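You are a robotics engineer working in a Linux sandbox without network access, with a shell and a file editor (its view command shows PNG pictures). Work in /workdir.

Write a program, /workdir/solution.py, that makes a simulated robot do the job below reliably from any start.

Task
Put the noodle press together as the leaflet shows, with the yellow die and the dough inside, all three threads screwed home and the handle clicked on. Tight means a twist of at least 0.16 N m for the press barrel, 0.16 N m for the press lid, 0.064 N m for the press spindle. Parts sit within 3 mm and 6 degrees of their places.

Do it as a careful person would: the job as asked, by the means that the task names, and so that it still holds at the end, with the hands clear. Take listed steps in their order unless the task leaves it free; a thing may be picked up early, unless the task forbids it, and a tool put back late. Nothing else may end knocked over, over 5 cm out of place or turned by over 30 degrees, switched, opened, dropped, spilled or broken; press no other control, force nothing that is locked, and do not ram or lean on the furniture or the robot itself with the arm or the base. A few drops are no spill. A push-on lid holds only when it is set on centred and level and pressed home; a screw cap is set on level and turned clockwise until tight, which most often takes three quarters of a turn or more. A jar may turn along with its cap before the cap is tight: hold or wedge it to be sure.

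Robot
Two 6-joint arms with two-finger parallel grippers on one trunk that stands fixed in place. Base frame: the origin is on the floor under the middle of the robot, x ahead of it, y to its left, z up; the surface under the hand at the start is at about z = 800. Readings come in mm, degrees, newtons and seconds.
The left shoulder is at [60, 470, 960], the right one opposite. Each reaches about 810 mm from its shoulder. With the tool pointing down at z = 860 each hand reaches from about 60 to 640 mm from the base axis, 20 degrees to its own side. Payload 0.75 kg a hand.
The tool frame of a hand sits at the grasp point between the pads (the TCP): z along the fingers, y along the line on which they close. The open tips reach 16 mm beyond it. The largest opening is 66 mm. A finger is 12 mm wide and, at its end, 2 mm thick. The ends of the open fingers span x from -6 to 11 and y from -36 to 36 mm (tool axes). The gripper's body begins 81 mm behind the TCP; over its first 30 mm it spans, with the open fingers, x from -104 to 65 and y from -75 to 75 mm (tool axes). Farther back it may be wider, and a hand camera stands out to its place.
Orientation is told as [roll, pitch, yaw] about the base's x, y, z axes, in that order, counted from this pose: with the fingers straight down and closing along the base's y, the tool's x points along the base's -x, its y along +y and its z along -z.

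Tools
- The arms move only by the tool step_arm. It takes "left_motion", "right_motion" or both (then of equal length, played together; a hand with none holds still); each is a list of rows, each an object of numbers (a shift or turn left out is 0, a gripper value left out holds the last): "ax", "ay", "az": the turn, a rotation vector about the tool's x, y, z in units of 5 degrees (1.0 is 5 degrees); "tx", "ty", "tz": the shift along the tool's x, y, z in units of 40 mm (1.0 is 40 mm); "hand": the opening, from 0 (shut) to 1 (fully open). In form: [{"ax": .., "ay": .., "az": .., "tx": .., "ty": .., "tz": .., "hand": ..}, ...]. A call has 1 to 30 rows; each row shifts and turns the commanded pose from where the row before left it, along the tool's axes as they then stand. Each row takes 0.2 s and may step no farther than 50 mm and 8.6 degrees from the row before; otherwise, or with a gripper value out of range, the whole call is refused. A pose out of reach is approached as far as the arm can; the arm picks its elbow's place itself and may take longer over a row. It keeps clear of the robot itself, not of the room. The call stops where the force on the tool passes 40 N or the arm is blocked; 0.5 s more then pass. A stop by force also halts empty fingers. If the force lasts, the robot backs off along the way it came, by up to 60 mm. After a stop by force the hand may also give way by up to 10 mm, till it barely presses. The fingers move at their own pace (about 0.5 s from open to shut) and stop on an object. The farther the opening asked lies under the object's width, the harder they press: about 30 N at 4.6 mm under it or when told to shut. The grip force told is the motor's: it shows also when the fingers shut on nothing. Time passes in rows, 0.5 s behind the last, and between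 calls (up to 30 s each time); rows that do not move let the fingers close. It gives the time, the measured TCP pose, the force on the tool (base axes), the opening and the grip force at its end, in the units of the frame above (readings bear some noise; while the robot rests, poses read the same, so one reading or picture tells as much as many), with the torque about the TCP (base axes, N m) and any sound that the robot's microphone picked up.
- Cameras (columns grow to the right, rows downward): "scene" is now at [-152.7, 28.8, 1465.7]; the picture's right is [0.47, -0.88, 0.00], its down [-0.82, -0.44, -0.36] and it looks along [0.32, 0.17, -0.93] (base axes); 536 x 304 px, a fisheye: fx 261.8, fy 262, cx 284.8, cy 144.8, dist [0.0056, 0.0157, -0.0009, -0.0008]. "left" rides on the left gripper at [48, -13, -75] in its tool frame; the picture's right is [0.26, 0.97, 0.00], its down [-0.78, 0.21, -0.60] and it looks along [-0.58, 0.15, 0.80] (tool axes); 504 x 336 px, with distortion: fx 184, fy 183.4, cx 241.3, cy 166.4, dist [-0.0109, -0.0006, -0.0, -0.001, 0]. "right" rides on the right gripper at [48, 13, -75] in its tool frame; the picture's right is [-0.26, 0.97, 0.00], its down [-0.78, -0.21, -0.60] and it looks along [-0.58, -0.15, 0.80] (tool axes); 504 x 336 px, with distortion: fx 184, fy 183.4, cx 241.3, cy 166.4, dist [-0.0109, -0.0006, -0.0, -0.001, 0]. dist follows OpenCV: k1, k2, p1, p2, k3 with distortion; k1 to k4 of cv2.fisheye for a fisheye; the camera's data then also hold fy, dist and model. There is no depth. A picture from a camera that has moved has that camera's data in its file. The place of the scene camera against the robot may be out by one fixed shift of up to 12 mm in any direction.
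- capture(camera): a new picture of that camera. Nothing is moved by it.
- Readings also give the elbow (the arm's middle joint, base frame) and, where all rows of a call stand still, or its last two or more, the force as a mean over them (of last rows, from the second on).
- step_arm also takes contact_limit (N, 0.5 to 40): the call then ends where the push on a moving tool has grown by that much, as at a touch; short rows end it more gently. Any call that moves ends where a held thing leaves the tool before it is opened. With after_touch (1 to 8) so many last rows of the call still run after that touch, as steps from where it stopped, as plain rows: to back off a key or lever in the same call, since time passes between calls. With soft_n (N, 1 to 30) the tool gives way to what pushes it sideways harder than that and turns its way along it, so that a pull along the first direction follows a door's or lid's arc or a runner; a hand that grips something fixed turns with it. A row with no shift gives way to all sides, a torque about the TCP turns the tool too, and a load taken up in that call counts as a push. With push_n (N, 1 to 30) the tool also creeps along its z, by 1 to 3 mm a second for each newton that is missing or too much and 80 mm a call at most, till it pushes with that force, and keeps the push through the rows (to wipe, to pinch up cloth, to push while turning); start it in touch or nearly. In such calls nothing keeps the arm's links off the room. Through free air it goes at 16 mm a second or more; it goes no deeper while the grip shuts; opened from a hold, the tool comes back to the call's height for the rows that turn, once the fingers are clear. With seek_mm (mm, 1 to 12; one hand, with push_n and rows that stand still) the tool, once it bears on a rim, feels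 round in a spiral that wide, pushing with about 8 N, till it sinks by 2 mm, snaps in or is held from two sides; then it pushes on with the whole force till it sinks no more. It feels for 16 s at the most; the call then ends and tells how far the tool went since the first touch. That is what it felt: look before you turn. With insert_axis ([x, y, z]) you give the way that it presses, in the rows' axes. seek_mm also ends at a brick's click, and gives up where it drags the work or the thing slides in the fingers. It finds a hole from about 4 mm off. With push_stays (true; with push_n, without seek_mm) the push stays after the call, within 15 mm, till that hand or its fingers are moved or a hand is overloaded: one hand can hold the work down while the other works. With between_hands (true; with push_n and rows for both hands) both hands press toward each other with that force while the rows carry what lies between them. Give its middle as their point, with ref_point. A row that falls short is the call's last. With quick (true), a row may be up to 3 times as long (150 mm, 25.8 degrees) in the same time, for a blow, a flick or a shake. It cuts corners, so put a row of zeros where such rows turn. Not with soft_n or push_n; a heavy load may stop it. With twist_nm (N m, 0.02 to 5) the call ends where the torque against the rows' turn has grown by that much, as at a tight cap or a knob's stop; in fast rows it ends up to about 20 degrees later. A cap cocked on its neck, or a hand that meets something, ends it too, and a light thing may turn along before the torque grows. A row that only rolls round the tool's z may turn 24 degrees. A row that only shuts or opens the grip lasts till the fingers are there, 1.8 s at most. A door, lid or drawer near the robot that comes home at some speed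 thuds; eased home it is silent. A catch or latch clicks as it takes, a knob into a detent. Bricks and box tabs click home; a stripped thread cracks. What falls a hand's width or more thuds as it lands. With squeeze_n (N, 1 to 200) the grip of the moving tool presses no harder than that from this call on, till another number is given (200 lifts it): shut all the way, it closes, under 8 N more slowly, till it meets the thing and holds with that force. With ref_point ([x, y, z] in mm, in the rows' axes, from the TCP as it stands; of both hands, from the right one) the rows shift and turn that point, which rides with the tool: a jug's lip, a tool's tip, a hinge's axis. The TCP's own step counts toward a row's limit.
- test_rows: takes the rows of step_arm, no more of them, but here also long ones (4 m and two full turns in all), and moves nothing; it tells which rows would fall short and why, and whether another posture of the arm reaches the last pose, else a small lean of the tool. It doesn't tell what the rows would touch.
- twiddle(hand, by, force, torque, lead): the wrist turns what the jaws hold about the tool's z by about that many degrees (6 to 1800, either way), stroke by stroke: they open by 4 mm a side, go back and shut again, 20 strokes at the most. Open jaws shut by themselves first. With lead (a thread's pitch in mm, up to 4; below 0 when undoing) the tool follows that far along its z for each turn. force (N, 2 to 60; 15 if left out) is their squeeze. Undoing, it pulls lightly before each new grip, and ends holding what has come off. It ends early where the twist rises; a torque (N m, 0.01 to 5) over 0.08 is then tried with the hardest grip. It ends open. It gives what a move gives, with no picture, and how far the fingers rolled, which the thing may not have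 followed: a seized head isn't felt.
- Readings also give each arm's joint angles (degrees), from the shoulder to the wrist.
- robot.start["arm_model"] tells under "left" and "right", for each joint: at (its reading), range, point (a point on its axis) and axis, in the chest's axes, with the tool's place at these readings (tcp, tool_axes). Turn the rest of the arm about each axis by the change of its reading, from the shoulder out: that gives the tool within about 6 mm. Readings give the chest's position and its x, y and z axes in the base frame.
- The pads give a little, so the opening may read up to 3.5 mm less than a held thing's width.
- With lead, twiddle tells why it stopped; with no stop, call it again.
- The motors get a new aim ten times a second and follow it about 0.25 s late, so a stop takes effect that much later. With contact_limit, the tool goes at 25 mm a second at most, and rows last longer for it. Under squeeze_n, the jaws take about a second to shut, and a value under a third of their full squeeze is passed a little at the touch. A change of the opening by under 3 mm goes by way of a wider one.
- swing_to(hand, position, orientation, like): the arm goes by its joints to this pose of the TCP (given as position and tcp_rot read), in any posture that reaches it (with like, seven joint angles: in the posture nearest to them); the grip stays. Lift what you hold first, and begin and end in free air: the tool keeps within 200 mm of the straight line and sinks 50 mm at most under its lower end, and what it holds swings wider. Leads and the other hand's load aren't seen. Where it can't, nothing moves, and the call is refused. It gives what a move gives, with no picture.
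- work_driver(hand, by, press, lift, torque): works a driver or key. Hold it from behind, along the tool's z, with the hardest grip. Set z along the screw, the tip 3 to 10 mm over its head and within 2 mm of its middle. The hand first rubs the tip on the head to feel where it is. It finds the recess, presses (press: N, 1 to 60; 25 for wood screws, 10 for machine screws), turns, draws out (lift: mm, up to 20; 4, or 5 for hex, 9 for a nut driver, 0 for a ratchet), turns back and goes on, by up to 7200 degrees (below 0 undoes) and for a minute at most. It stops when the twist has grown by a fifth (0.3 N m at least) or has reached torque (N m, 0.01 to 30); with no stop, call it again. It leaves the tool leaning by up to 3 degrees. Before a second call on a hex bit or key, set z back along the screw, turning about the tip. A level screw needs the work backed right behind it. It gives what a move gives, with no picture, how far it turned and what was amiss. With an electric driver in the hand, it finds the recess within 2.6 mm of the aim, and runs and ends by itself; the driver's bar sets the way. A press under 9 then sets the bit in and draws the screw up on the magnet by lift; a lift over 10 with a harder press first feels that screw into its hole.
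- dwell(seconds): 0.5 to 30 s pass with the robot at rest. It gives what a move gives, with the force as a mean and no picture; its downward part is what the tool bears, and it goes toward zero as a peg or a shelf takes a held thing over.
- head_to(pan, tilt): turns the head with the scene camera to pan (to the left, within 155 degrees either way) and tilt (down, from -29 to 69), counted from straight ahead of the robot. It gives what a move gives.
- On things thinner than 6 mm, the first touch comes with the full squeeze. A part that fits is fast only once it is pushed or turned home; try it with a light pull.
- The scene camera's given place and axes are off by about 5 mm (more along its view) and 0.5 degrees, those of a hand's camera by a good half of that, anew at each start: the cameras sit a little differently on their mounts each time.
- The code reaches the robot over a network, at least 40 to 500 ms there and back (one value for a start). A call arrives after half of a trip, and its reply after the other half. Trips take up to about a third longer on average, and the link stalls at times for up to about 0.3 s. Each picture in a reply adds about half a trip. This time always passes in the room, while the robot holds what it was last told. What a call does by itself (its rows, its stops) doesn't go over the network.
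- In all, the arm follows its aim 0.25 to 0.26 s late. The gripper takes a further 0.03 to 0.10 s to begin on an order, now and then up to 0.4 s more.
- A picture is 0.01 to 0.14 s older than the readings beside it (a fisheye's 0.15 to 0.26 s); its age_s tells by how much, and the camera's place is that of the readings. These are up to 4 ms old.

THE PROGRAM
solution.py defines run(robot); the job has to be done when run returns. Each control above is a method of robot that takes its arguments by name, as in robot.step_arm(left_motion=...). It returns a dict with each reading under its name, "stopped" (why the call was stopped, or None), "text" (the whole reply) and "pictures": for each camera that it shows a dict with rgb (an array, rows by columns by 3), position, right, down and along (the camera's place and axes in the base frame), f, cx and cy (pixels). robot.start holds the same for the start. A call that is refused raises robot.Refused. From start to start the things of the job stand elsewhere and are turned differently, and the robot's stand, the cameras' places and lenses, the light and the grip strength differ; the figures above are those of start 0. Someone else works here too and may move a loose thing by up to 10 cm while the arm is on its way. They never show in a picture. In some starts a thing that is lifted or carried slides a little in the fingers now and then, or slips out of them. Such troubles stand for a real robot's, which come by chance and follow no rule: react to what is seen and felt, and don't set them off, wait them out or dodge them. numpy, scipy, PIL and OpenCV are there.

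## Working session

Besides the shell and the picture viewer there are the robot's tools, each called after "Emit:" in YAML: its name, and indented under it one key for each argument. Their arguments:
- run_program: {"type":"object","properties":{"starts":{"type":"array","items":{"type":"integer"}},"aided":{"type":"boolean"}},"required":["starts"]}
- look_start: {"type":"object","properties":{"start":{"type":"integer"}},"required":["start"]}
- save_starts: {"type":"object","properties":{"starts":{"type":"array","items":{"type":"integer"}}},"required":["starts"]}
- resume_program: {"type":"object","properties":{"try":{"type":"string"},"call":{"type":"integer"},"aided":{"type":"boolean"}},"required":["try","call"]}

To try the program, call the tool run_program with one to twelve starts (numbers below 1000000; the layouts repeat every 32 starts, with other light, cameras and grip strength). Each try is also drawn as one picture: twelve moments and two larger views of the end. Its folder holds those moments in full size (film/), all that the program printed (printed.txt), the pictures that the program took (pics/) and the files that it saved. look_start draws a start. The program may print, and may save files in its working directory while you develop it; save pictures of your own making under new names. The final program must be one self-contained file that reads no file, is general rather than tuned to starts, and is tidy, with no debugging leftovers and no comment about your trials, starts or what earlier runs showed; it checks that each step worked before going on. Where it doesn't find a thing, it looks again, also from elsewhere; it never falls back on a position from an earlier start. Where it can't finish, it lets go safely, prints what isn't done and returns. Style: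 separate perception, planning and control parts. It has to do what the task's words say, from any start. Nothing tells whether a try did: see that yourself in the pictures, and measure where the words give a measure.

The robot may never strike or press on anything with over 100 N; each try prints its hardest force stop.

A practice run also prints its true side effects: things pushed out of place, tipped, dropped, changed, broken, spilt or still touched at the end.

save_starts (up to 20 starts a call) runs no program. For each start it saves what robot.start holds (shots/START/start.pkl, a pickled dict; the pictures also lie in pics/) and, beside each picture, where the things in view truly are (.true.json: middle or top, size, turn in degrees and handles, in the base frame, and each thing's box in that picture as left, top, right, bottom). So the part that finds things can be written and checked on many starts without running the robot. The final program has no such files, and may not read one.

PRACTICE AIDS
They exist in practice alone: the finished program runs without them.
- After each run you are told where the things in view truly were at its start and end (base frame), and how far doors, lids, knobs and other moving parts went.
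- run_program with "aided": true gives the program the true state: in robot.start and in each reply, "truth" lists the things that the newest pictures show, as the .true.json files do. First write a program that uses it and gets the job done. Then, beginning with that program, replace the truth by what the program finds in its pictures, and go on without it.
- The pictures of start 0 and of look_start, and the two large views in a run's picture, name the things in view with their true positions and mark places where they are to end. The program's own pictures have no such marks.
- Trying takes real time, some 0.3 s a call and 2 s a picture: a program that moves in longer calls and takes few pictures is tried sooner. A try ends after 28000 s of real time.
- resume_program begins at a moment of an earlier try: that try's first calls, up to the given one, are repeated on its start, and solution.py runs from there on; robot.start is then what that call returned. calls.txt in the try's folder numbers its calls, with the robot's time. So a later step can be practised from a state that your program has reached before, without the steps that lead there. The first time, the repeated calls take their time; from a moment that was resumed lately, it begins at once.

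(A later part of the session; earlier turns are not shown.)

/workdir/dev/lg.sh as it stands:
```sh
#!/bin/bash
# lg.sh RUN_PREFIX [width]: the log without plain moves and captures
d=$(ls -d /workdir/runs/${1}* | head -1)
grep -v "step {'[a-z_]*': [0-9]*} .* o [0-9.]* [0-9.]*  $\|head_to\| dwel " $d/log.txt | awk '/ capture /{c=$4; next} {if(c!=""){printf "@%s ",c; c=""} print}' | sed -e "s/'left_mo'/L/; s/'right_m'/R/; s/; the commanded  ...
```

Emit:
run_program:
  starts: [64,65,66,67,68,70,72,73,74,75,77,79]
  aided: true

```text
start 64: the program ran to its end; ended at 1112 s after 561 calls; force stops 0; side effects: none; picture: runs/032_start64/film.png
truly, at the start (base frame, mm): noodle press stand middle [346.0, 167.0, 841.0], turned -85.0 degrees; yellow noodle die middle [230.0, 424.0, 818.0], turned -53.0 degrees; dough log middle [345.0, 279.0, 821.0], turned 4.0 degrees; press piston middle [508.0, 213.0, 812.0], turned 88.0 degrees; press barrel middle [520.0, -5.0, 826.0], turned 91.0 degrees; press lid middle [230.0, 20.0, 824.0], turned -58.0 degrees; press spindle middle [232.0, 177.0, 846.0], turned -171.0 degrees; press handle middle [256.0, -151.0, 826.0], turned 32.0 degrees; white draining board middle [332.0, -68.0, 820.0], turned -91.0 degrees; blue noodle die middle [269.0, 348.0, 818.0], turned -88.0 degrees; large folded baking paper sheet middle [531.0, 124.0, 800.0], its own corners [[449.0, -55.0, 800.0], [449.0, -55.0, 800.0], [453.0, 305.0, 800.0], [453.0, 305.0, 800.0]], 51% lying open; white draining board middle [311.0, 424.0, 805.0], turned -88.0 degrees; green noodle die middle [263.0, 497.0, 818.0], turned -88.0 degrees; noodle press leaflet middle [533.0, 526.0, 933.0], turned -92.0 degrees; kitchen scale tare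 button middle [677.0, -10.0, 819.0], slid to -0.0 (shut 0.0, open 2.0); unwrapped baking paper roll middle [665.0, -115.0, 825.0], turned 0.0 degrees
truly, at the end (base frame, mm): noodle press stand middle [343.0, 166.0, 841.0], turned -87.0 degrees; press barrel middle [343.0, 166.0, 920.0], turned 141.0 degrees; press lid middle [343.0, 166.0, 974.0], turned 70.0 degrees; press spindle middle [343.0, 166.0, 1013.0], turned -85.0 degrees; press handle middle [343.0, 166.0, 1061.0], turned -87.0 degrees; green noodle die middle [263.0, 497.0, 818.0], turned -88.0 degrees; white draining board middle [311.0, 424.0, 805.0], turned -88.0 degrees; blue noodle die middle [267.0, 348.0, 818.0], turned -88.0 degrees; noodle press leaflet middle [533.0, 526.0, 933.0], turned -92.0 degrees
truly, parts that move: kitchen scale tare button slides from 0 (shut) to 2 (open) mm: -0 at the start, -0 to -0 on the way, -0 at the end; kettle switch turns from 0 (shut) to 14 (open) degrees: 0 at the start, 0 to 0 on the way, 0 at the end; kettle lid turns from 0 (shut) to 82 (open) degrees: -0 at the start, -0 to -0 on the way, -0 at the end
[1112] The press is put together.

start 65: the program ran to its end; ended at 1084 s after 510 calls; force stops 0; side effects: none; picture: runs/032_start65/film.png
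truly, at the start (base frame, mm): noodle press stand middle [455.0, 198.0, 841.0], turned -88.0 degrees; yellow noodle die middle [461.0, 578.0, 808.0], turned -80.0 degrees; dough log middle [322.0, 280.0, 825.0], turned 102.0 degrees; press piston middle [335.0, 137.0, 812.0], turned -154.0 degrees; press barrel middle [586.0, -12.0, 850.0], turned 34.0 degrees; press lid middle [445.0, -212.0, 821.0], turned 68.0 degrees; press spindle middle [387.0, 67.0, 846.0], turned -150.0 degrees; press handle middle [311.0, -148.0, 816.0], turned 100.0 degrees; blue noodle die middle [380.0, 340.0, 818.0], turned -90.0 degrees; white draining board middle [425.0, -75.0, 820.0], turned -90.0 degrees; white draining board middle [425.0, 415.0, 805.0], turned -90.0 degrees; green noodle die middle [380.0, 490.0, 818.0], turned -90.0 degrees; noodle press leaflet middle [640.0, 535.0, 933.0], turned -90.0 degrees; large folded baking paper sheet middle [632.0, 125.0, 800.0], its own corners [[553.0, -55.0, 800.0], [553.0, -55.0, 800.0], [552.0, 305.0, 800.0], [552.0, 305.0, 800.0]], 52% lying open; kettle switch middle [754.0, 332.0, 838.0], turned to 0.0 degrees (shut 0.0, open 14.0)
truly, at the end (base frame, mm): noodle press stand middle [448.0, 195.0, 841.0], turned -92.0 degrees; press barrel middle [448.0, 195.0, 920.0], turned -17.0 degrees; press lid middle [448.0, 195.0, 974.0], turned 83.0 degrees; press spindle middle [448.0, 195.0, 1013.0], turned -141.0 degrees; press handle middle [448.0, 195.0, 1061.0], turned 88.0 degrees; green noodle die middle [380.0, 490.0, 818.0], turned -90.0 degrees; blue noodle die middle [380.0, 340.0, 818.0], turned -90.0 degrees; white draining board middle [425.0, 415.0, 805.0], turned -90.0 degrees
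truly, parts that move: kettle switch turns from 0 (shut) to 14 (open) degrees: 0 at the start, 0 to 0 on the way, 0 at the end; kitchen scale tare button slides from 0 (shut) to 2 (open) mm: -0 at the start, -0 to -0 on the way, -0 at the end; kettle lid turns from 0 (shut) to 82 (open) degrees: -0 at the start, -0 to -0 on the way, -0 at the end; top drawer slides from 0 (shut) to 595 (open) mm: 0 at the start, 0 to 0 on the way, 0 at the end; right wide cupboard door turns from 0 (shut) to 108 (open) degrees: 0 at the start, 0 to 0 on the way, 0 at the end; carton flap turns from 0 (shut) to 170 (open) degrees: 0 at the start, 0 to 0 on the way, 0 at the end; second drawer slides from 0 (shut) to 595 (open) mm: 0 at the start, 0 to 0 on the way, 0 at the end
[163] die: it is no longer where it was
[1084] The press is put together.

start 66: the program ran to its end; ended at 1008 s after 498 calls; force stops 0; side effects: none; picture: runs/032_start66/film.png
truly, at the start (base frame, mm): noodle press stand middle [385.0, 121.0, 841.0], turned -93.0 degrees; yellow noodle die middle [544.0, 110.0, 808.0], turned -94.0 degrees; dough log middle [285.0, 359.0, 835.0], turned -129.0 degrees; press piston middle [268.0, 128.0, 812.0], turned 99.0 degrees; press barrel middle [540.0, -8.0, 850.0], turned 170.0 degrees; press lid middle [426.0, -257.0, 822.0], turned -168.0 degrees; press spindle middle [257.0, -65.0, 846.0], turned 24.0 degrees; press handle middle [312.0, -224.0, 826.0], turned 72.0 degrees; blue noodle die middle [330.0, 290.0, 818.0], turned -90.0 degrees; white draining board middle [375.0, -125.0, 820.0], turned -90.0 degrees; white draining board middle [375.0, 365.0, 805.0], turned -90.0 degrees; green noodle die middle [330.0, 440.0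, 818.0], turned -90.0 degrees; large folded baking paper sheet middle [582.0, 75.0, 800.0], its own corners [[503.0, -105.0, 800.0], [503.0, -105.0, 800.0], [502.0, 255.0, 800.0], [502.0, 255.0, 800.0]], 52% lying open; noodle press leaflet middle [590.0, 485.0, 933.0], turned -90.0 degrees
truly, at the end (base frame, mm): noodle press stand middle [373.0, 117.0, 841.0], turned -104.0 degrees; press barrel middle [373.0, 117.0, 920.0], turned 149.0 degrees; press lid middle [373.0, 117.0, 974.0], turned 93.0 degrees; press spindle middle [373.0, 117.0, 1013.0], turned -73.0 degrees; press handle middle [373.0, 117.0, 1061.0], turned -103.0 degrees; green noodle die middle [330.0, 440.0, 818.0], turned -90.0 degrees; white draining board middle [375.0, 365.0, 805.0], turned -90.0 degrees; blue noodle die middle [330.0, 290.0, 818.0], turned -90.0 degrees; noodle press leaflet middle [590.0, 485.0, 933.0], turned -90.0 degrees
truly, parts that move: kettle switch turns from 0 (shut) to 14 (open) degrees: 0 at the start, 0 to 0 on the way, 0 at the end; kettle lid turns from 0 (shut) to 82 (open) degrees: -0 at the start, -0 to -0 on the way, -0 at the end; kitchen scale tare button slides from 0 (shut) to 2 (open) mm: -0 at the start, -0 to -0 on the way, -0 at the end; top drawer slides from 0 (shut) to 595 (open) mm: 0 at the start, 0 to 0 on the way, 0 at the end; left wide cupboard door turns from 0 (shut) to 108 (open) degrees: 0 at the start, 0 to 0 on the way, 0 at the end; right wide cupboard door turns from 0 (shut) to 108 (open) degrees: 0 at the start, 0 to 0 on the way, 0 at the end; second drawer slides from 0 (shut) to 595 (open) mm: 0 at the start, 0 to 0 on the way, 0 at the end
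[1008] The press is put together.

start 67: the program ran to its end; ended at 1030 s after 496 calls; force stops 0; side effects: none; picture: runs/032_start67/film.png
truly, at the start (base frame, mm): noodle press stand middle [343.0, 161.0, 841.0], turned -99.0 degrees; yellow noodle die middle [233.0, 456.0, 818.0], turned 126.0 degrees; dough log middle [372.0, 347.0, 835.0], turned -60.0 degrees; press piston middle [216.0, 225.0, 812.0], turned -168.0 degrees; press barrel middle [406.0, -36.0, 860.0], turned -33.0 degrees; press lid middle [297.0, -210.0, 825.0], turned 40.0 degrees; press spindle middle [498.0, 187.0, 846.0], turned -5.0 degrees; press handle middle [215.0, 37.0, 816.0], turned 104.0 degrees; white draining board middle [345.0, -102.0, 820.0], turned -89.0 degrees; blue noodle die middle [266.0, 382.0, 818.0], turned -88.0 degrees; white draining board middle [308.0, 459.0, 805.0], turned -88.0 degrees; large folded baking paper sheet middle [532.0, 125.0, 800.0], its own corners [[453.0, -55.0, 800.0], [453.0, -55.0, 800.0], [452.0, 305.0, 800.0], [452.0, 305.0, 800.0]], 52% lying open; green noodle die middle [260.0, 532.0, 818.0], turned -88.0 degrees; noodle press leaflet middle [540.0, 535.0, 933.0], turned -90.0 degrees; unwrapped baking paper roll middle [665.0, -115.0, 825.0], turned 0.0 degrees
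truly, at the end (base frame, mm): noodle press stand middle [343.0, 161.0, 841.0], turned -99.0 degrees; press barrel middle [343.0, 161.0, 920.0], turned -15.0 degrees; press lid middle [343.0, 161.0, 974.0], turned -37.0 degrees; press spindle middle [343.0, 161.0, 1013.0], turned 125.0 degrees; press handle middle [343.0, 161.0, 1061.0], turned 82.0 degrees; green noodle die middle [260.0, 532.0, 818.0], turned -88.0 degrees; blue noodle die middle [266.0, 382.0, 818.0], turned -88.0 degrees; white draining board middle [308.0, 459.0, 805.0], turned -88.0 degrees; noodle press leaflet middle [540.0, 535.0, 933.0], turned -90.0 degrees
truly, parts that move: kitchen scale tare button slides from 0 (shut) to 2 (open) mm: -0 at the start, -0 to -0 on the way, -0 at the end; kettle switch turns from 0 (shut) to 14 (open) degrees: 0 at the start, 0 to 0 on the way, 0 at the end; kettle lid turns from 0 (shut) to 82 (open) degrees: -0 at the start, -0 to -0 on the way, -0 at the end; right wide cupboard door turns from 0 (shut) to 108 (open) degrees: 0 at the start, 0 to 0 on the way, 0 at the end
[234] barrel: the arm was stopped on its way
[451] dough: the arm was stopped on its way
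[1030] The press is put together.

start 68: the program ran to its end; ended at 1900 s after 791 calls; force stops 0; side effects: noodle lid on the floor; picture: runs/032_start68/film.png
truly, at the start (base frame, mm): noodle press stand middle [435.0, 70.0, 841.0], turned -90.0 degrees; yellow noodle die middle [470.0, 435.0, 818.0], turned -12.0 degrees; dough log middle [421.0, 329.0, 835.0], turned 97.0 degrees; press piston middle [595.0, 97.0, 812.0], turned -45.0 degrees; press barrel middle [435.0, -44.0, 858.0], turned 0.0 degrees; press lid middle [444.0, -151.0, 825.0], turned 107.0 degrees; press spindle middle [326.0, 24.0, 846.0], turned -40.0 degrees; press handle middle [565.0, -329.0, 816.0], turned 88.0 degrees; white draining board middle [425.0, -175.0, 820.0], turned -90.0 degrees; blue noodle die middle [362.0, 266.0, 818.0], turned -97.0 degrees; white draining board middle [417.0, 334.0, 805.0], turned -97.0 degrees; green noodle die middle [382.0, 415.0, 818.0], turned -97.0 degrees; large folded baking paper sheet middle [632.0, 25.0, 800.0], its own corners [[553.0, -155.0, 800.0], [553.0, -155.0, 800.0], [552.0, 205.0, 800.0], [552.0, 205.0, 800.0]], 52% lying open
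truly, at the end (base frame, mm): noodle press stand middle [360.0, 132.0, 841.0], turned -89.0 degrees; press piston middle [360.0, 133.0, 954.0], turned 168.0 degrees; press barrel middle [360.0, 132.0, 920.0], turned 30.0 degrees; press lid middle [326.0, 110.0, 15.0], turned 74.0 degrees; press spindle middle [319.0, -18.0, 811.0], turned -13.0 degrees; press handle middle [565.0, -329.0, 816.0], turned 88.0 degrees; green noodle die middle [380.0, 421.0, 818.0], turned -98.0 degrees; white draining board middle [414.0, 341.0, 805.0], turned -98.0 degrees; blue noodle die middle [360.0, 273.0, 818.0], turned -98.0 degrees; noodle press leaflet middle [640.0, 435.0, 933.0], turned -90.0 degrees; dish cloth middle [199.0, 775.0, 811.0], its own corners [[146.0, 809.0, 801.0], [131.0, 741.0, 803.0], [226.0, 664.0, 803.0], [305.0, 872.0, 801.0]], 51% lying open
truly, parts that move: kettle switch turns from 0 (shut) to 14 (open) degrees: 0 at the start, 0 to 0 on the way, 0 at the end; kettle lid turns from 0 (shut) to 82 (open) degrees: -0 at the start, -0 to -0 on the way, -0 at the end; left wide cupboard door turns from 0 (shut) to 108 (open) degrees: 0 at the start, 0 to 0 on the way, 0 at the end; kitchen scale tare button slides from 0 (shut) to 2 (open) mm: -0 at the start, -0 to -0 on the way, -0 at the end; top drawer slides from 0 (shut) to 595 (open) mm: 0 at the start, 0 to 0 on the way, 0 at the end; second drawer slides from 0 (shut) to 595 (open) mm: 0 at the start, 0 to 0 on the way, 0 at the end
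[620] lid: it is not between the fingers
[634] lid: it does not sit right on the press
[1102] lid: it does not get into the hand as it should
[1642] lid: it does not get into the hand as it should
cut short

start 70: the program ran to its end; ended at 1057 s after 517 calls; force stops 0; side effects: none; picture: runs/032_start70/film.png
truly, at the start (base frame, mm): noodle press stand middle [407.0, 185.0, 841.0], turned -77.0 degrees; yellow noodle die middle [462.0, 538.0, 818.0], turned 148.0 degrees; dough log middle [488.0, 376.0, 835.0], turned 27.0 degrees; press piston middle [545.0, 173.0, 812.0], turned -88.0 degrees; press barrel middle [494.0, 28.0, 860.0], turned -176.0 degrees; press lid middle [567.0, -233.0, 815.0], turned -117.0 degrees; press spindle middle [609.0, -41.0, 846.0], turned -93.0 degrees; press handle middle [352.0, -164.0, 826.0], turned -73.0 degrees; blue noodle die middle [383.0, 362.0, 818.0], turned -88.0 degrees; white draining board middle [425.0, 439.0, 805.0], turned -88.0 degrees; green noodle die middle [377.0, 512.0, 818.0], turned -88.0 degrees; large folded baking paper sheet middle [632.0, 125.0, 800.0], its own corners [[553.0, -55.0, 800.0], [553.0, -55.0, 800.0], [552.0, 305.0, 800.0], [552.0, 305.0, 800.0]], 52% lying open
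truly, at the end (base frame, mm): noodle press stand middle [407.0, 185.0, 841.0], turned -77.0 degrees; press barrel middle [407.0, 185.0, 920.0], turned -169.0 degrees; press lid middle [407.0, 185.0, 974.0], turned 8.0 degrees; press spindle middle [407.0, 185.0, 1013.0], turned -11.0 degrees; press handle middle [407.0, 185.0, 1061.0], turned -77.0 degrees; green noodle die middle [377.0, 512.0, 818.0], turned -88.0 degrees; blue noodle die middle [383.0, 362.0, 818.0], turned -88.0 degrees; white draining board middle [425.0, 439.0, 805.0], turned -88.0 degrees; noodle press leaflet middle [640.0, 535.0, 933.0], turned -90.0 degrees
truly, parts that move: kettle switch turns from 0 (shut) to 14 (open) degrees: 0 at the start, 0 to 0 on the way, 0 at the end; kettle lid turns from 0 (shut) to 82 (open) degrees: -0 at the start, -0 to -0 on the way, -0 at the end; kitchen scale tare button slides from 0 (shut) to 2 (open) mm: -0 at the start, -0 to -0 on the way, -0 at the end; left wide cupboard door turns from 0 (shut) to 108 (open) degrees: 0 at the start, 0 to 0 on the way, 0 at the end; top drawer slides from 0 (shut) to 595 (open) mm: 0 at the start, 0 to 0 on the way, 0 at the end; carton flap turns from 0 (shut) to 170 (open) degrees: 0 at the start, 0 to 0 on the way, 0 at the end; second drawer slides from 0 (shut) to 595 (open) mm: 0 at the start, 0 to 0 on the way, 0 at the end
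[1057] The press is put together.

start 72: the program ran to its end; ended at 1056 s after 473 calls; force stops 0; side effects: none; picture: runs/032_start72/film.png
truly, at the start (base frame, mm): noodle press stand middle [339.0, 65.0, 841.0], turned 5.0 degrees; yellow noodle die middle [350.0, 256.0, 818.0], turned -48.0 degrees; dough log middle [354.0, 327.0, 835.0], turned -76.0 degrees; press piston middle [327.0, 431.0, 822.0], turned -95.0 degrees; press barrel middle [365.0, -76.0, 860.0], turned 136.0 degrees; press lid middle [487.0, -131.0, 816.0], turned -10.0 degrees; press spindle middle [417.0, -218.0, 856.0], turned -127.0 degrees; press handle middle [260.0, -246.0, 826.0], turned -104.0 degrees; blue noodle die middle [262.0, 251.0, 818.0], turned -91.0 degrees; white draining board middle [309.0, 325.0, 805.0], turned -91.0 degrees; white draining board middle [325.0, -175.0, 820.0], turned -90.0 degrees; green noodle die middle [266.0, 401.0, 818.0], turned -91.0 degrees; large folded baking paper sheet middle [532.0, 25.0, 800.0], its own corners [[453.0, -155.0, 800.0], [453.0, -155.0, 800.0], [452.0, 205.0, 800.0], [452.0, 205.0, 800.0]], 52% lying open; noodle press leaflet middle [531.0, 426.0, 933.0], turned -88.0 degrees; kettle switch middle [653.0, 233.0, 838.0], turned to 0.0 degrees (shut 0.0, open 14.0)
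truly, at the end (base frame, mm): noodle press stand middle [339.0, 65.0, 841.0], turned 5.0 degrees; press barrel middle [339.0, 65.0, 920.0], turned 102.0 degrees; press lid middle [339.0, 65.0, 974.0], turned -93.0 degrees; press spindle middle [339.0, 65.0, 1013.0], turned 179.0 degrees; press handle middle [339.0, 65.0, 1061.0], turned 52.0 degrees; green noodle die middle [266.0, 401.0, 818.0], turned -91.0 degrees; noodle press leaflet middle [531.0, 426.0, 933.0], turned -88.0 degrees; white draining board middle [309.0, 325.0, 805.0], turned -91.0 degrees; blue noodle die middle [262.0, 251.0, 818.0], turned -91.0 degrees; white draining board middle [325.0, -175.0, 820.0], turned -90.0 degrees
truly, parts that move: kettle switch turns from 0 (shut) to 14 (open) degrees: 0 at the start, 0 to 0 on the way, 0 at the end; kitchen scale tare button slides from 0 (shut) to 2 (open) mm: -0 at the start, -0 to -0 on the way, -0 at the end; kettle lid turns from 0 (shut) to 82 (open) degrees: -0 at the start, -0 to -0 on the way, -0 at the end
[928] handle: it is no longer where it was
[1056] The press is put together.

start 73: the program ran to its end; ended at 1856 s after 912 calls; force stops 0; side effects: none; picture: runs/032_start73/film.png
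truly, at the start (base frame, mm): noodle press stand middle [335.0, 120.0, 841.0], turned -90.0 degrees; yellow noodle die middle [216.0, 126.0, 808.0], turned 136.0 degrees; dough log middle [210.0, 257.0, 825.0], turned -31.0 degrees; press piston middle [374.0, 436.0, 822.0], turned -164.0 degrees; press barrel middle [380.0, -312.0, 825.0], turned -172.0 degrees; press lid middle [405.0, -160.0, 825.0], turned 171.0 degrees; press spindle middle [448.0, 47.0, 846.0], turned -133.0 degrees; press handle middle [252.0, -273.0, 812.0], turned -21.0 degrees; white draining board middle [329.0, -137.0, 820.0], turned -88.0 degrees; blue noodle die middle [284.0, 280.0, 818.0], turned -86.0 degrees; white draining board middle [324.0, 357.0, 805.0], turned -86.0 degrees; green noodle die middle [274.0, 429.0, 818.0], turned -86.0 degrees; large folded baking paper sheet middle [532.0, 75.0, 800.0], its own corners [[453.0, -105.0, 800.0], [453.0, -105.0, 800.0], [452.0, 255.0, 800.0], [452.0, 255.0, 800.0]], 52% lying open; noodle press leaflet middle [540.0, 485.0, 933.0], turned -90.0 degrees; kettle switch middle [653.0, 282.0, 838.0], turned to 0.0 degrees (shut 0.0, open 14.0)
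truly, at the end (base frame, mm): noodle press stand middle [335.0, 120.0, 841.0], turned -90.0 degrees; yellow noodle die middle [335.0, 120.0, 884.0], turned 109.0 degrees; dough log middle [210.0, 257.0, 825.0], turned -31.0 degrees; press piston middle [374.0, 436.0, 822.0], turned -164.0 degrees; press barrel middle [336.0, 119.0, 920.0], turned -78.0 degrees; press lid middle [405.0, -160.0, 825.0], turned 171.0 degrees; press spindle middle [448.0, 47.0, 846.0], turned -133.0 degrees; press handle middle [252.0, -273.0, 812.0], turned -21.0 degrees; green noodle die middle [274.0, 429.0, 818.0], turned -86.0 degrees; white draining board middle [324.0, 357.0, 805.0], turned -86.0 degrees; noodle press leaflet middle [540.0, 485.0, 933.0], turned -90.0 degrees; blue noodle die middle [284.0, 280.0, 818.0], turned -86.0 degrees
truly, parts that move: kettle switch turns from 0 (shut) to 14 (open) degrees: 0 at the start, 0 to 0 on the way, 0 at the end; kitchen scale tare button slides from 0 (shut) to 2 (open) mm: -0 at the start, -0 to -0 on the way, -0 at the end; kettle lid turns from 0 (shut) to 82 (open) degrees: -0 at the start, -0 to -0 on the way, -0 at the end; carton flap turns from 0 (shut) to 170 (open) degrees: 0 at the start, 0 to 0 on the way, 0 at the end; front dust tab turns from 0 (shut) to 150 (open) degrees: -0 at the start, -0 to -0 on the way, -0 at the end; right wide cupboard door turns from 0 (shut) to 108 (open) degrees: 0 at the start, 0 to 0 on the way, 0 at the end
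[489] barrel: it does not get tight
[658] barrel: it does not get tight
[833] barrel: it does not get tight
[995] barrel: it does not get tight
[1157] barrel: it does not get tight
[1329] barrel: it does not get tight
[1510] barrel: it does not get tight
[1680] barrel: it does not get tight
[1848] barrel: it does not get tight
[1856] Not done: barrel, dough, piston, lid, spindle, handle

start 74: the program ran to its end; ended at 1328 s after 611 calls; force stops 0; side effects: none; picture: runs/032_start74/film.png
truly, at the start (base frame, mm): noodle press stand middle [354.0, 114.0, 841.0], turned 6.0 degrees; yellow noodle die middle [376.0, 432.0, 818.0], turned -60.0 degrees; dough log middle [348.0, 547.0, 820.0], turned -7.0 degrees; press piston middle [218.0, 104.0, 812.0], turned 166.0 degrees; press barrel middle [371.0, -284.0, 850.0], turned 115.0 degrees; press lid middle [439.0, -31.0, 821.0], turned -101.0 degrees; press spindle middle [366.0, -89.0, 856.0], turned -155.0 degrees; press handle middle [251.0, -210.0, 826.0], turned 137.0 degrees; white draining board middle [318.0, -121.0, 820.0], turned -91.0 degrees; blue noodle die middle [267.0, 304.0, 818.0], turned -91.0 degrees; white draining board middle [313.0, 378.0, 805.0], turned -91.0 degrees; green noodle die middle [269.0, 454.0, 818.0], turned -91.0 degrees; large folded baking paper sheet middle [532.0, 75.0, 800.0], its own corners [[453.0, -105.0, 800.0], [453.0, -105.0, 800.0], [452.0, 255.0, 800.0], [452.0, 255.0, 800.0]], 52% lying open; noodle press leaflet middle [540.0, 485.0, 933.0], turned -90.0 degrees
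truly, at the end (base frame, mm): noodle press stand middle [354.0, 114.0, 841.0], turned 6.0 degrees; press barrel middle [354.0, 114.0, 920.0], turned -58.0 degrees; press lid middle [354.0, 114.0, 974.0], turned -121.0 degrees; press spindle middle [354.0, 114.0, 1013.0], turned -129.0 degrees; press handle middle [354.0, 114.0, 1061.0], turned -173.0 degrees; green noodle die middle [269.0, 454.0, 818.0], turned -91.0 degrees; white draining board middle [313.0, 378.0, 805.0], turned -91.0 degrees; blue noodle die middle [267.0, 304.0, 818.0], turned -91.0 degrees; noodle press leaflet middle [540.0, 485.0, 933.0], turned -90.0 degrees
truly, parts that move: kitchen scale tare button slides from 0 (shut) to 2 (open) mm: -0 at the start, -0 to -0 on the way, -0 at the end; kettle switch turns from 0 (shut) to 14 (open) degrees: 0 at the start, 0 to 0 on the way, 0 at the end; kettle lid turns from 0 (shut) to 82 (open) degrees: -0 at the start, -0 to -0 on the way, -0 at the end; carton flap turns from 0 (shut) to 170 (open) degrees: 0 at the start, 0 to 0 on the way, 0 at the end
[828] spindle: it does not sit right on the press
[925] spindle: the fingers met something on the way to it
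[1328] The press is put together.

start 75: the program ran to its end; ended at 926 s after 470 calls; force stops 0; side effects: none; picture: runs/032_start75/film.png
truly, at the start (base frame, mm): noodle press stand middle [301.0, 62.0, 841.0], turned 98.0 degrees; yellow noodle die middle [350.0, 219.0, 818.0], turned 177.0 degrees; dough log middle [454.0, 180.0, 825.0], turned 15.0 degrees; press piston middle [208.0, 269.0, 820.0], turned -91.0 degrees; press barrel middle [423.0, -119.0, 860.0], turned -113.0 degrees; press lid middle [402.0, -311.0, 822.0], turned -24.0 degrees; press spindle middle [363.0, -204.0, 856.0], turned 144.0 degrees; press handle middle [267.0, -296.0, 826.0], turned -165.0 degrees; white draining board middle [343.0, -183.0, 820.0], turned -90.0 degrees; blue noodle die middle [265.0, 254.0, 818.0], turned -90.0 degrees; large folded baking paper sheet middle [532.0, 25.0, 800.0], its own corners [[453.0, -155.0, 800.0], [453.0, -155.0, 800.0], [452.0, 205.0, 800.0], [452.0, 205.0, 800.0]], 52% lying open; white draining board middle [310.0, 330.0, 805.0], turned -90.0 degrees; unwrapped baking paper roll middle [665.0, -215.0, 825.0], turned 0.0 degrees; kitchen scale tare button middle [677.0, -110.0, 819.0], slid to -0.0 (shut 0.0, open 2.0); green noodle die middle [265.0, 404.0, 818.0], turned -90.0 degrees
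truly, at the end (base frame, mm): noodle press stand middle [301.0, 62.0, 841.0], turned 97.0 degrees; press barrel middle [301.0, 62.0, 920.0], turned -147.0 degrees; press lid middle [301.0, 62.0, 974.0], turned -168.0 degrees; press spindle middle [301.0, 62.0, 1013.0], turned 66.0 degrees; press handle middle [301.0, 62.0, 1061.0], turned 86.0 degrees; green noodle die middle [265.0, 404.0, 818.0], turned -90.0 degrees; white draining board middle [310.0, 330.0, 805.0], turned -90.0 degrees; noodle press leaflet middle [540.0, 435.0, 933.0], turned -90.0 degrees; blue noodle die middle [265.0, 254.0, 818.0], turned -90.0 degrees; white draining board middle [343.0, -183.0, 820.0], turned -90.0 degrees
truly, parts that move: kitchen scale tare button slides from 0 (shut) to 2 (open) mm: -0 at the start, -0 to -0 on the way, -0 at the end; kettle switch turns from 0 (shut) to 14 (open) degrees: 0 at the start, 0 to 0 on the way, 0 at the end; kettle lid turns from 0 (shut) to 82 (open) degrees: -0 at the start, -0 to -0 on the way, -0 at the end; left wide cupboard door turns from 0 (shut) to 108 (open) degrees: 0 at the start, 0 to 0 on the way, 0 at the end; carton flap turns from 0 (shut) to 170 (open) degrees: 0 at the start, 0 to 0 on the way, 0 at the end
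[917] handle: it has not clicked on
[926] The press is put together.

start 77: the program ran to its end; ended at 976 s after 520 calls; force stops 0; side effects: none; picture: runs/032_start77/film.png
truly, at the start (base frame, mm): noodle press stand middle [343.0, 189.0, 841.0], turned 6.0 degrees; yellow noodle die middle [213.0, 371.0, 813.0], turned 96.0 degrees; dough log middle [345.0, 385.0, 835.0], turned 81.0 degrees; press piston middle [330.0, 569.0, 817.0], turned -12.0 degrees; press barrel middle [243.0, -44.0, 860.0], turned 65.0 degrees; press lid middle [501.0, 100.0, 816.0], turned 18.0 degrees; press spindle middle [239.0, 74.0, 846.0], turned -150.0 degrees; press handle middle [273.0, -184.0, 826.0], turned 52.0 degrees; blue noodle die middle [277.0, 360.0, 818.0], turned -87.0 degrees; white draining board middle [319.0, 437.0, 805.0], turned -87.0 degrees; green noodle die middle [270.0, 510.0, 818.0], turned -87.0 degrees; noodle press leaflet middle [540.0, 535.0, 933.0], turned -90.0 degrees; carton flap middle [702.0, -490.0, 824.0], turned to 0.0 degrees (shut 0.0, open 170.0); full tissue pack middle [661.0, -296.0, 836.0]; kettle lid middle [751.0, 385.0, 1015.0], turned to -0.0 degrees (shut 0.0, open 82.0); food bag carton middle [780.0, -439.0, 826.0], turned -147.0 degrees
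truly, at the end (base frame, mm): noodle press stand middle [343.0, 188.0, 841.0], turned 6.0 degrees; press barrel middle [343.0, 188.0, 920.0], turned 77.0 degrees; press lid middle [343.0, 188.0, 974.0], turned 59.0 degrees; press spindle middle [343.0, 188.0, 1013.0], turned 166.0 degrees; press handle middle [343.0, 188.0, 1061.0], turned -174.0 degrees; green noodle die middle [270.0, 510.0, 818.0], turned -87.0 degrees; blue noodle die middle [277.0, 360.0, 818.0], turned -87.0 degrees; white draining board middle [319.0, 437.0, 805.0], turned -87.0 degrees; noodle press leaflet middle [540.0, 535.0, 933.0], turned -90.0 degrees
truly, parts that move: carton flap turns from 0 (shut) to 170 (open) degrees: 0 at the start, 0 to 0 on the way, 0 at the end; kettle lid turns from 0 (shut) to 82 (open) degrees: -0 at the start, -0 to -0 on the way, -0 at the end; kettle switch turns from 0 (shut) to 14 (open) degrees: 0 at the start, 0 to 0 on the way, 0 at the end; kitchen scale tare button slides from 0 (shut) to 2 (open) mm: -0 at the start, -0 to -0 on the way, -0 at the end
[409] piston: the arm was stopped on its way
[976] The press is put together.

start 79: the program ran to its end; ended at 895 s after 486 calls; force stops 0; side effects: none; picture: runs/032_start79/film.png
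truly, at the start (base frame, mm): noodle press stand middle [368.0, 117.0, 841.0], turned -86.0 degrees; yellow noodle die middle [360.0, 373.0, 818.0], turned 0.0 degrees; dough log middle [441.0, 399.0, 835.0], turned 81.0 degrees; press piston middle [522.0, 110.0, 812.0], turned 52.0 degrees; press barrel middle [374.0, -215.0, 860.0], turned -84.0 degrees; press lid middle [499.0, -75.0, 816.0], turned 76.0 degrees; press spindle middle [494.0, -163.0, 846.0], turned -143.0 degrees; press handle middle [293.0, -165.0, 826.0], turned -79.0 degrees; white draining board middle [360.0, -121.0, 820.0], turned -91.0 degrees; blue noodle die middle [330.0, 289.0, 818.0], turned -86.0 degrees; white draining board middle [369.0, 367.0, 805.0], turned -86.0 degrees; green noodle die middle [319.0, 439.0, 818.0], turned -86.0 degrees; large folded baking paper sheet middle [582.0, 75.0, 800.0], its own corners [[503.0, -105.0, 800.0], [503.0, -105.0, 800.0], [502.0, 255.0, 800.0], [502.0, 255.0, 800.0]], 52% lying open
truly, at the end (base frame, mm): noodle press stand middle [367.0, 118.0, 841.0], turned -87.0 degrees; press barrel middle [367.0, 118.0, 920.0], turned -111.0 degrees; press lid middle [367.0, 118.0, 974.0], turned 101.0 degrees; press spindle middle [367.0, 118.0, 1013.0], turned -140.0 degrees; press handle middle [367.0, 118.0, 1061.0], turned -87.0 degrees; green noodle die middle [319.0, 439.0, 818.0], turned -86.0 degrees; white draining board middle [369.0, 367.0, 805.0], turned -86.0 degrees; blue noodle die middle [330.0, 289.0, 818.0], turned -86.0 degrees; noodle press leaflet middle [590.0, 485.0, 933.0], turned -90.0 degrees
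truly, parts that move: kitchen scale tare button slides from 0 (shut) to 2 (open) mm: -0 at the start, -0 to -0 on the way, -0 at the end; kettle switch turns from 0 (shut) to 14 (open) degrees: 0 at the start, 0 to 0 on the way, 0 at the end; kettle lid turns from 0 (shut) to 82 (open) degrees: -0 at the start, -0 to -0 on the way, -0 at the end; left wide cupboard door turns from 0 (shut) to 108 (open) degrees: 0 at the start, 0 to 0 on the way, 0 at the end; top drawer slides from 0 (shut) to 595 (open) mm: 0 at the start, 0 to 0 on the way, 0 at the end; second drawer slides from 0 (shut) to 595 (open) mm: 0 at the start, 0 to 0 on the way, 0 at the end
[895] The press is put together.
```

```bash
cd /workdir; cp -r src src_032; W=175 dev/s 032_start68 '> carry_out lid' 'PRINT 63[0-9]' 60 | grep -v 'refine pick\|^lowest'; dev/lg.sh 032_start68 200 | grep 'dragging now.* by\|T\[3[0-9][0-9] -\?[0-9]* 8[01][0-9]\] t8' | head -5
```

```text
> carry_out lid t=516.6
@69 examine lid r60 s0.90 [444.9 -154.1 825.9] t0 T[444 -151 825] t0 y107 z10
direct 3.33 left w26 lean45 tool-tilt45 hd-37
approach True [-0.9 0 0.3 0.1 -0.2 -0.1] 
@71 refit_held lid s0.75 sh0.68 d[-0.1 -0.7 0.1 -0.7 -0.7 -0] [441.7 -152.1 856.6] t1 T[444 -149 858] t0 y107 z42 
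> set_on lid t=562.7
@72 refit_held lid s0.89 sh0.68 d[-0.1 0.3 0.1 0.8 0.4 -0] [358.1 129.4 1007.4] t1 T[360 133 1008] t1 y-156 z192 
find_press s0.79 sh0.24 d[0.5 -0.2 -0.6 0.3 0.1 0.3]
sight rel[-0.2 0 192.1] t0.7 
@73 refit_held lid s0.88 sh0.70 d[-0.3 -0.2 -0.1 -0.3 0.5 -0] [357.9 128.6 997.8] t0 T[360 132 998] t0 y-156 z183 
find_press s0.84 sh0.24 d[0.7 -0.7 -0.7 0.1 0.4 0.4]
sight rel[0.1 0.2 182.6] t0.2 
lower 167.1 (to 161) miss[0.8 0.5] touch[359.1 129.8 996.3] 
@74 refit_held lid s0.88 sh0.68 d[0.2 -0.2 0.1 -0.4 -0.5 0] [358 129.1 982.3] t0 T[360 132 983] t0 y-155 z167 
find_press s0.83 sh0.26 d[0.6 0 -1 -0.1 0.5 0]
sight rel[-0.6 -0.2 167.3] t0.2 
@75 find_press s0.82 sh0.42 d[-0.4 0.4 0.5 0.1 -0.2 -0.1]
find_on_press lid s0.84 sh0.85 [0.5 0.6 165.8] t1.4 T[360 133 983] t0 y-155 z167 
> screw lid t=583.1
@76 find_press s0.79 sh0.57 d[-0.3 -0.1 -1 -0.5 0.1 -0.2]
@77 find_press s0.79 sh0.31 d[-0.4 -0.2 0.6 -0.1 -0.3 0.2]
approach True [0.4 0.1 -0.7 0.2 0.2 0] 
@78 track lid d[0.2 -1 1.3] T[360 133 983] t0 y-155 z167 
@79 track LOST 
PRINT 619.5 lid: it is not between the fingers
> carry_out lid t=623.6
@80 find_press s0.82 sh0.31 d[0.3 -0.1 1.2 -0.2 0.2 0]
find_on_press lid s0.18 sh1.00 [-0.4 -1 158.2] t2.1 T[326 110 15] t180 y74 z-800 
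@81 find_press s0.78 sh0.33 d[0.2 -0.2 -0.3 0 -0.3 0.1]
find_on_press lid s0.04 sh0.93 [-2.1 -1.1 151.3] t2 T[326 110 15] t180 y74 z-800 
@82 find_press s0.77 sh0.51 d[-0.4 -0.1 -0.7 0 -0.2 -0.7]
find_on_press lid s0.05 sh1.00 [-0.3 -1.8 162.9] t4.9 T[326 110 15] t180 y74 z-800 
PRINT 633.5 lid: it does not sit right on the press
> carry_out lid t=637.4
@84 examine lid r60 s0.11 [330.9 201.5 970.7] t139 T[326 110 15] t180 y74 z-800
examine lid r110 s0.54 [389.7 200.2 832.3] t90 T[326 110 15] t180 y74 z-800
@93 find lid s0.90 [394.8 95.7 829] t102 T[326 110 15] t180 y74 z-800
__init__ edge 292
@95 examine lid r60 s0.12 [404.5 57.5 825.1] t96 T[326 110 15] t180 y74 z-800
examine lid r110 s0.00 [310.9 61.8 825.1] t140 T[326 110 15] t180 y74 z-800
@104 find lid s0.90 [394.6 95.3 829.3] t101 T[326 110 15] t180 y74 z-800
__init__ edge 292 
@106 examine lid r60 s0.02 [410.7 111.9 836.4] t96 T[326 110 15] t180 y74 z-800
examine lid r110 s0.15 [413.6 64.2 840.4] t99 T[326 110 15] t180 y74 z-800
@115 find lid s0.90 [394.3 94.6 829] t102 T[326 110 15] t180 y74 z-800
__init__ edge 292 
@117 examine lid r60 s0.02 [392.2 170.9 832.8] t102 T[326 110 15] t180 y74 z-800
examine lid r110 s0.00 [310.8 63.9 825.1] t140 T[326 110 15] t180 y74 z-800
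@126 find lid s0.89 [394.6 95.6 829.8] t101 T[326 110 15] t180 y74 z-800
__init__ edge 292 
@128 examine lid r60 s0.01 [398.6 170.5 824.2] t137 T[326 110 15] t180 y74 z-800
examine lid r110 s0.16 [413.8 64.6 840.4] t99 T[326 110 15] t180 y74 z-800
@137 find lid s0.89 [394.7 95.7 829.5] t101 T[326 110 15] t180 y74 z-800
__init__ edge 292 
@139 examine lid r60 s0.11 [408.1 63.5 832.8] t99 T[326 110 15] t180 y74 z-800
examine lid r110 s0.00 [310.7 61.5 825.1] t140 T[326 110 15] t180 y74 z-800
@148 find lid s0.88 [397 97.5 826.5] t104 T[326 110 15] t180 y74 z-800
dragging now 9.25 by [-17.5 52.5 0] 2.21 left w43.4 lean0 tool-tilt0 hd0 across0.06 cpu0.9
dragging now 2.02 by [-52.5 7.5 0] 0.23 left w51.2 lean0 tool-tilt0 hd0 across0.09 cpu0.9
```

```bash
cd /workdir; W=175 dev/s 032_start73 '> carry_out barrel' 'PRINT 48[0-9]' 60 | grep -v 'refine pick\|^lowest\|^find_press'; sed -n '/> screw barrel/,/PRINT/p' runs/032_start73/log.txt | grep 'twist' | head -12 | sed 's/  */ /g' | cut -c1-200
```

```text
> carry_out barrel t=241
@40 examine barrel r60 s0.59 [369.7 -311.3 833.4] t90 T[380 -312 825] t90 y-172 z-5
direct 4.19 right w51.2 lean60 tool-tilt33 hd-58
relay 3.99 right w51.2 lean60 tool-tilt30 hd-82
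approach True [0.6 0.5 0.3 -0.1 -0.2 0.1] 
@42 refit_held barrel s0.75 sh1.00 d[0.4 0 -0.4 -0.2 -0.2 0.2] [374.3 -319.9 874.4] t89 T[377 -313 875] t90 y-171 z44 
> set_on barrel t=291.6
@43 refit_held barrel s0.70 sh1.00 d[-0.1 0 -0.3 0.1 0.1 -0.1] [339.8 115.6 956.4] t1 T[328 123 955] t178 y134 z103 
sight rel[-0.2 -7.1 104.1] t1.5 
@44 refit_held barrel s0.71 sh1.00 d[0.3 0.1 0.1 0.2 -0.2 -0.1] [343.1 116.2 952.8] t0 T[336 123 952] t179 y133 z101 
sight rel[-0.5 0.8 101.2] t0.1 
lower 80.6 (to 73) miss[-0.3 2.5] touch[341.8 123.8 946.3] 
@45 refit_held barrel s0.67 sh1.00 d[2.7 0.1 0.1 0 -2.3 0] [343.4 117 931.5] t2 T[336 123 931] t177 y132 z80 
sight rel[-0.1 0.6 81] t1.7 
@46 find_press s0.87 sh0.44 d[0.5 -0.1 1.6 -0.6 1.1 -0]
find_on_press barrel s0.73 sh0.90 [1.3 0.2 70.2] t0.7 T[335 120 920] t180 y129 z70 
> screw barrel t=311.5
@47 find_press s0.85 sh0.38 d[-2.4 -2.1 0.7 0.8 -0.8 0.6]
approach True [-0.6 0.6 -0.1 0.1 0 -0.2] 
@48 track barrel d[0.3 0.6 -1.2] T[335 120 920] t180 y129 z70 
@49 track barrel d[-0.3 0.4 2.2] T[334 120 920] t180 y-122 z70 
@50 track barrel d[0.2 -0.1 1.5] T[335 119 920] t180 y-14 z70 
@51 track barrel d[0.5 -0.7 2.5] T[335 119 920] t180 y95 z70 
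@52 track barrel d[0 0.4 1.9] T[335 119 920] t180 y-158 z70 
@53 track barrel d[0 -0.1 1.9] T[335 120 920] t180 y-50 z70 
@54 track barrel d[0.2 -0.1 2.4] T[337 120 921] t178 y59 z71 
@55 track barrel d[-0.5 0 1.9] T[335 119 920] t180 y168 z70 
@56 track barrel d[0.8 0.2 1.8] T[335 119 920] t180 y-83 z70 
@57 track barrel d[-0.3 0.2 2.8] T[335 120 920] t180 y25 z70 
PRINT 489.2 barrel: it does not get tight
> carry_out barrel t=492.9
@58 find_press s0.86 sh0.50 d[-0.9 -0.4 0.8 0 -0.3 0.1]
find_on_press barrel s0.85 sh0.92 [0.3 0.3 70.4] t0.3 T[337 119 921] t178 y132 z70 
> screw barrel t=492.9
@59 find_press s0.83 sh0.45 d[0 -0.2 0.5 0.1 0 -0]
approach True [0.9 -0.2 -0.5 0.1 0 0.1] 
@60 track barrel d[0.9 0.4 -1.1] T[337 119 921] t178 y132 z70 
@61 track barrel d[0.1 0.4 2.5] T[335 120 920] t180 y-119 z70 
@62 track barrel d[0.3 -0.4 1.6] T[335 119 920] t180 y-10 z70 
@63 track barrel d[-0.1 -0.1 2] T[335 120 920] t180 y100 z70 
@64 track barrel d[-0.1 -0.1 2.1] T[335 119 920] t180 y-151 z70 
@65 track barrel d[-0.1 -0.2 2.6] T[335 119 920] t180 y-44 z70 
@66 track barrel d[-0.3 0.3 1.6] T[335 120 920] t180 y63 z70 
@67 track barrel d[0.4 -0.2 2] T[335 119 920] t180 y172 z70 
@68 track barrel d[0.6 0 2.2] T[336 119 920] t180 y-76 z70 
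@69 track barrel d[-0.3 -0.1 2.2] T[336 119 920] t180 y35 z70 
PRINT 657.6 barrel: it does not get tight
> carry_out barrel t=661.2
@70 find_press s0.84 sh0.47 d[0.2 0.1 0.7 0.2 0 0]
find_on_press barrel s0.78 sh1.00 [1.5 1 71.1] t0.8 T[336 119 920] t180 y147 z70 
> screw barrel t=661.2
@71 find_press s0.85 sh0.45 d[-0.1 -0.2 0.8 0.1 0 0]
approach True [-0.3 0.5 0.8 0 0 0] 
@72 track barrel d[1.7 0.2 -2] T[336 119 920] t180 y147 z70 
 #145 342.6 step {'left_mo': 30, 'twist_n': 0.22} [338.8, 123.4, 957.5] [-3.6, 3.6, -177.7] F [2.0, -1.0, 1.0] T [-0.07, -0.07, 0.05] o 50.6 20.0 
 #153 358.3 step {'left_mo': 30, 'twist_n': 0.22} [339.8, 122.7, 959.9] [-3.4, 3.6, -177.9] F [0.9, -0.7, -0.3] T [0.03, 0.02, 0.0] o 51.1 20.2 
 #161 374.2 step {'left_mo': 30, 'twist_n': 0.22} [339.5, 122.2, 956.9] [-3.2, 3.3, -177.7] F [1.4, -2.2, 2.5] T [0.32, 0.12, 0.04] o 51.4 19.9 
 #169 390.1 step {'left_mo': 30, 'twist_n': 0.22} [339.8, 122.2, 958.4] [-3.3, 3.6, -177.8] F [1.1, -2.3, -0.9] T [0.01, -0.02, 0.02] o 51.4 19.8 
 #176 404.8 step {'left_mo': 30, 'twist_n': 0.22} [341.2, 122.5, 957.4] [-3.4, 3.3, -177.6] F [0.6, -1.3, -0.4] T [-0.06, -0.02, 0.0] o 50.9 19.7 
 #184 420.6 step {'left_mo': 30, 'twist_n': 0.22} [340.6, 122.7, 956.9] [-3.7, 3.5, -177.5] F [0.1, -0.8, -1.2] T [0.06, 0.14, 0.01] o 50.6 19.4 
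 #192 436.2 step {'left_mo': 30, 'twist_n': 0.22} [340.7, 122.3, 957.7] [-3.5, 3.2, -178.0] F [0.8, -1.9, 0.3] T [0.0, -0.01, -0.01] o 51.1 19.6 
 #200 451.9 step {'left_mo': 30, 'twist_n': 0.22} [340.4, 121.9, 956.5] [-3.2, 3.5, -177.3] F [-0.8, 0.6, 0.7] T [0.06, 0.03, 0.0] o 51.4 20.2 
 #208 467.8 step {'left_mo': 30, 'twist_n': 0.22} [341.1, 122.2, 957.4] [-3.2, 3.5, -178.0] F [0.5, -1.9, -0.1] T [0.12, 0.12, 0.04] o 51.6 20.1 
 #216 483.4 step {'left_mo': 30, 'twist_n': 0.22} [342.5, 122.2, 958.8] [-3.2, 3.7, -177.6] F [2.0, -2.3, 0.2] T [0.19, 0.11, -0.01] o 51.1 19.8 
 #235 513.5 step {'left_mo': 30, 'twist_n': 0.22} [340.9, 123.5, 956.0] [-3.9, 3.0, -177.3] F [0.6, -0.4, 9.1] T [0.3, 0.02, 0.11] o 50.6 20.0 
 #242 528.1 step {'left_mo': 30, 'twist_n': 0.22} [340.6, 122.0, 960.0] [-3.7, 3.2, -177.8] F [0.5, -0.5, -0.1] T [0.16, 0.06, -0.01] o 50.6 19.7 
```

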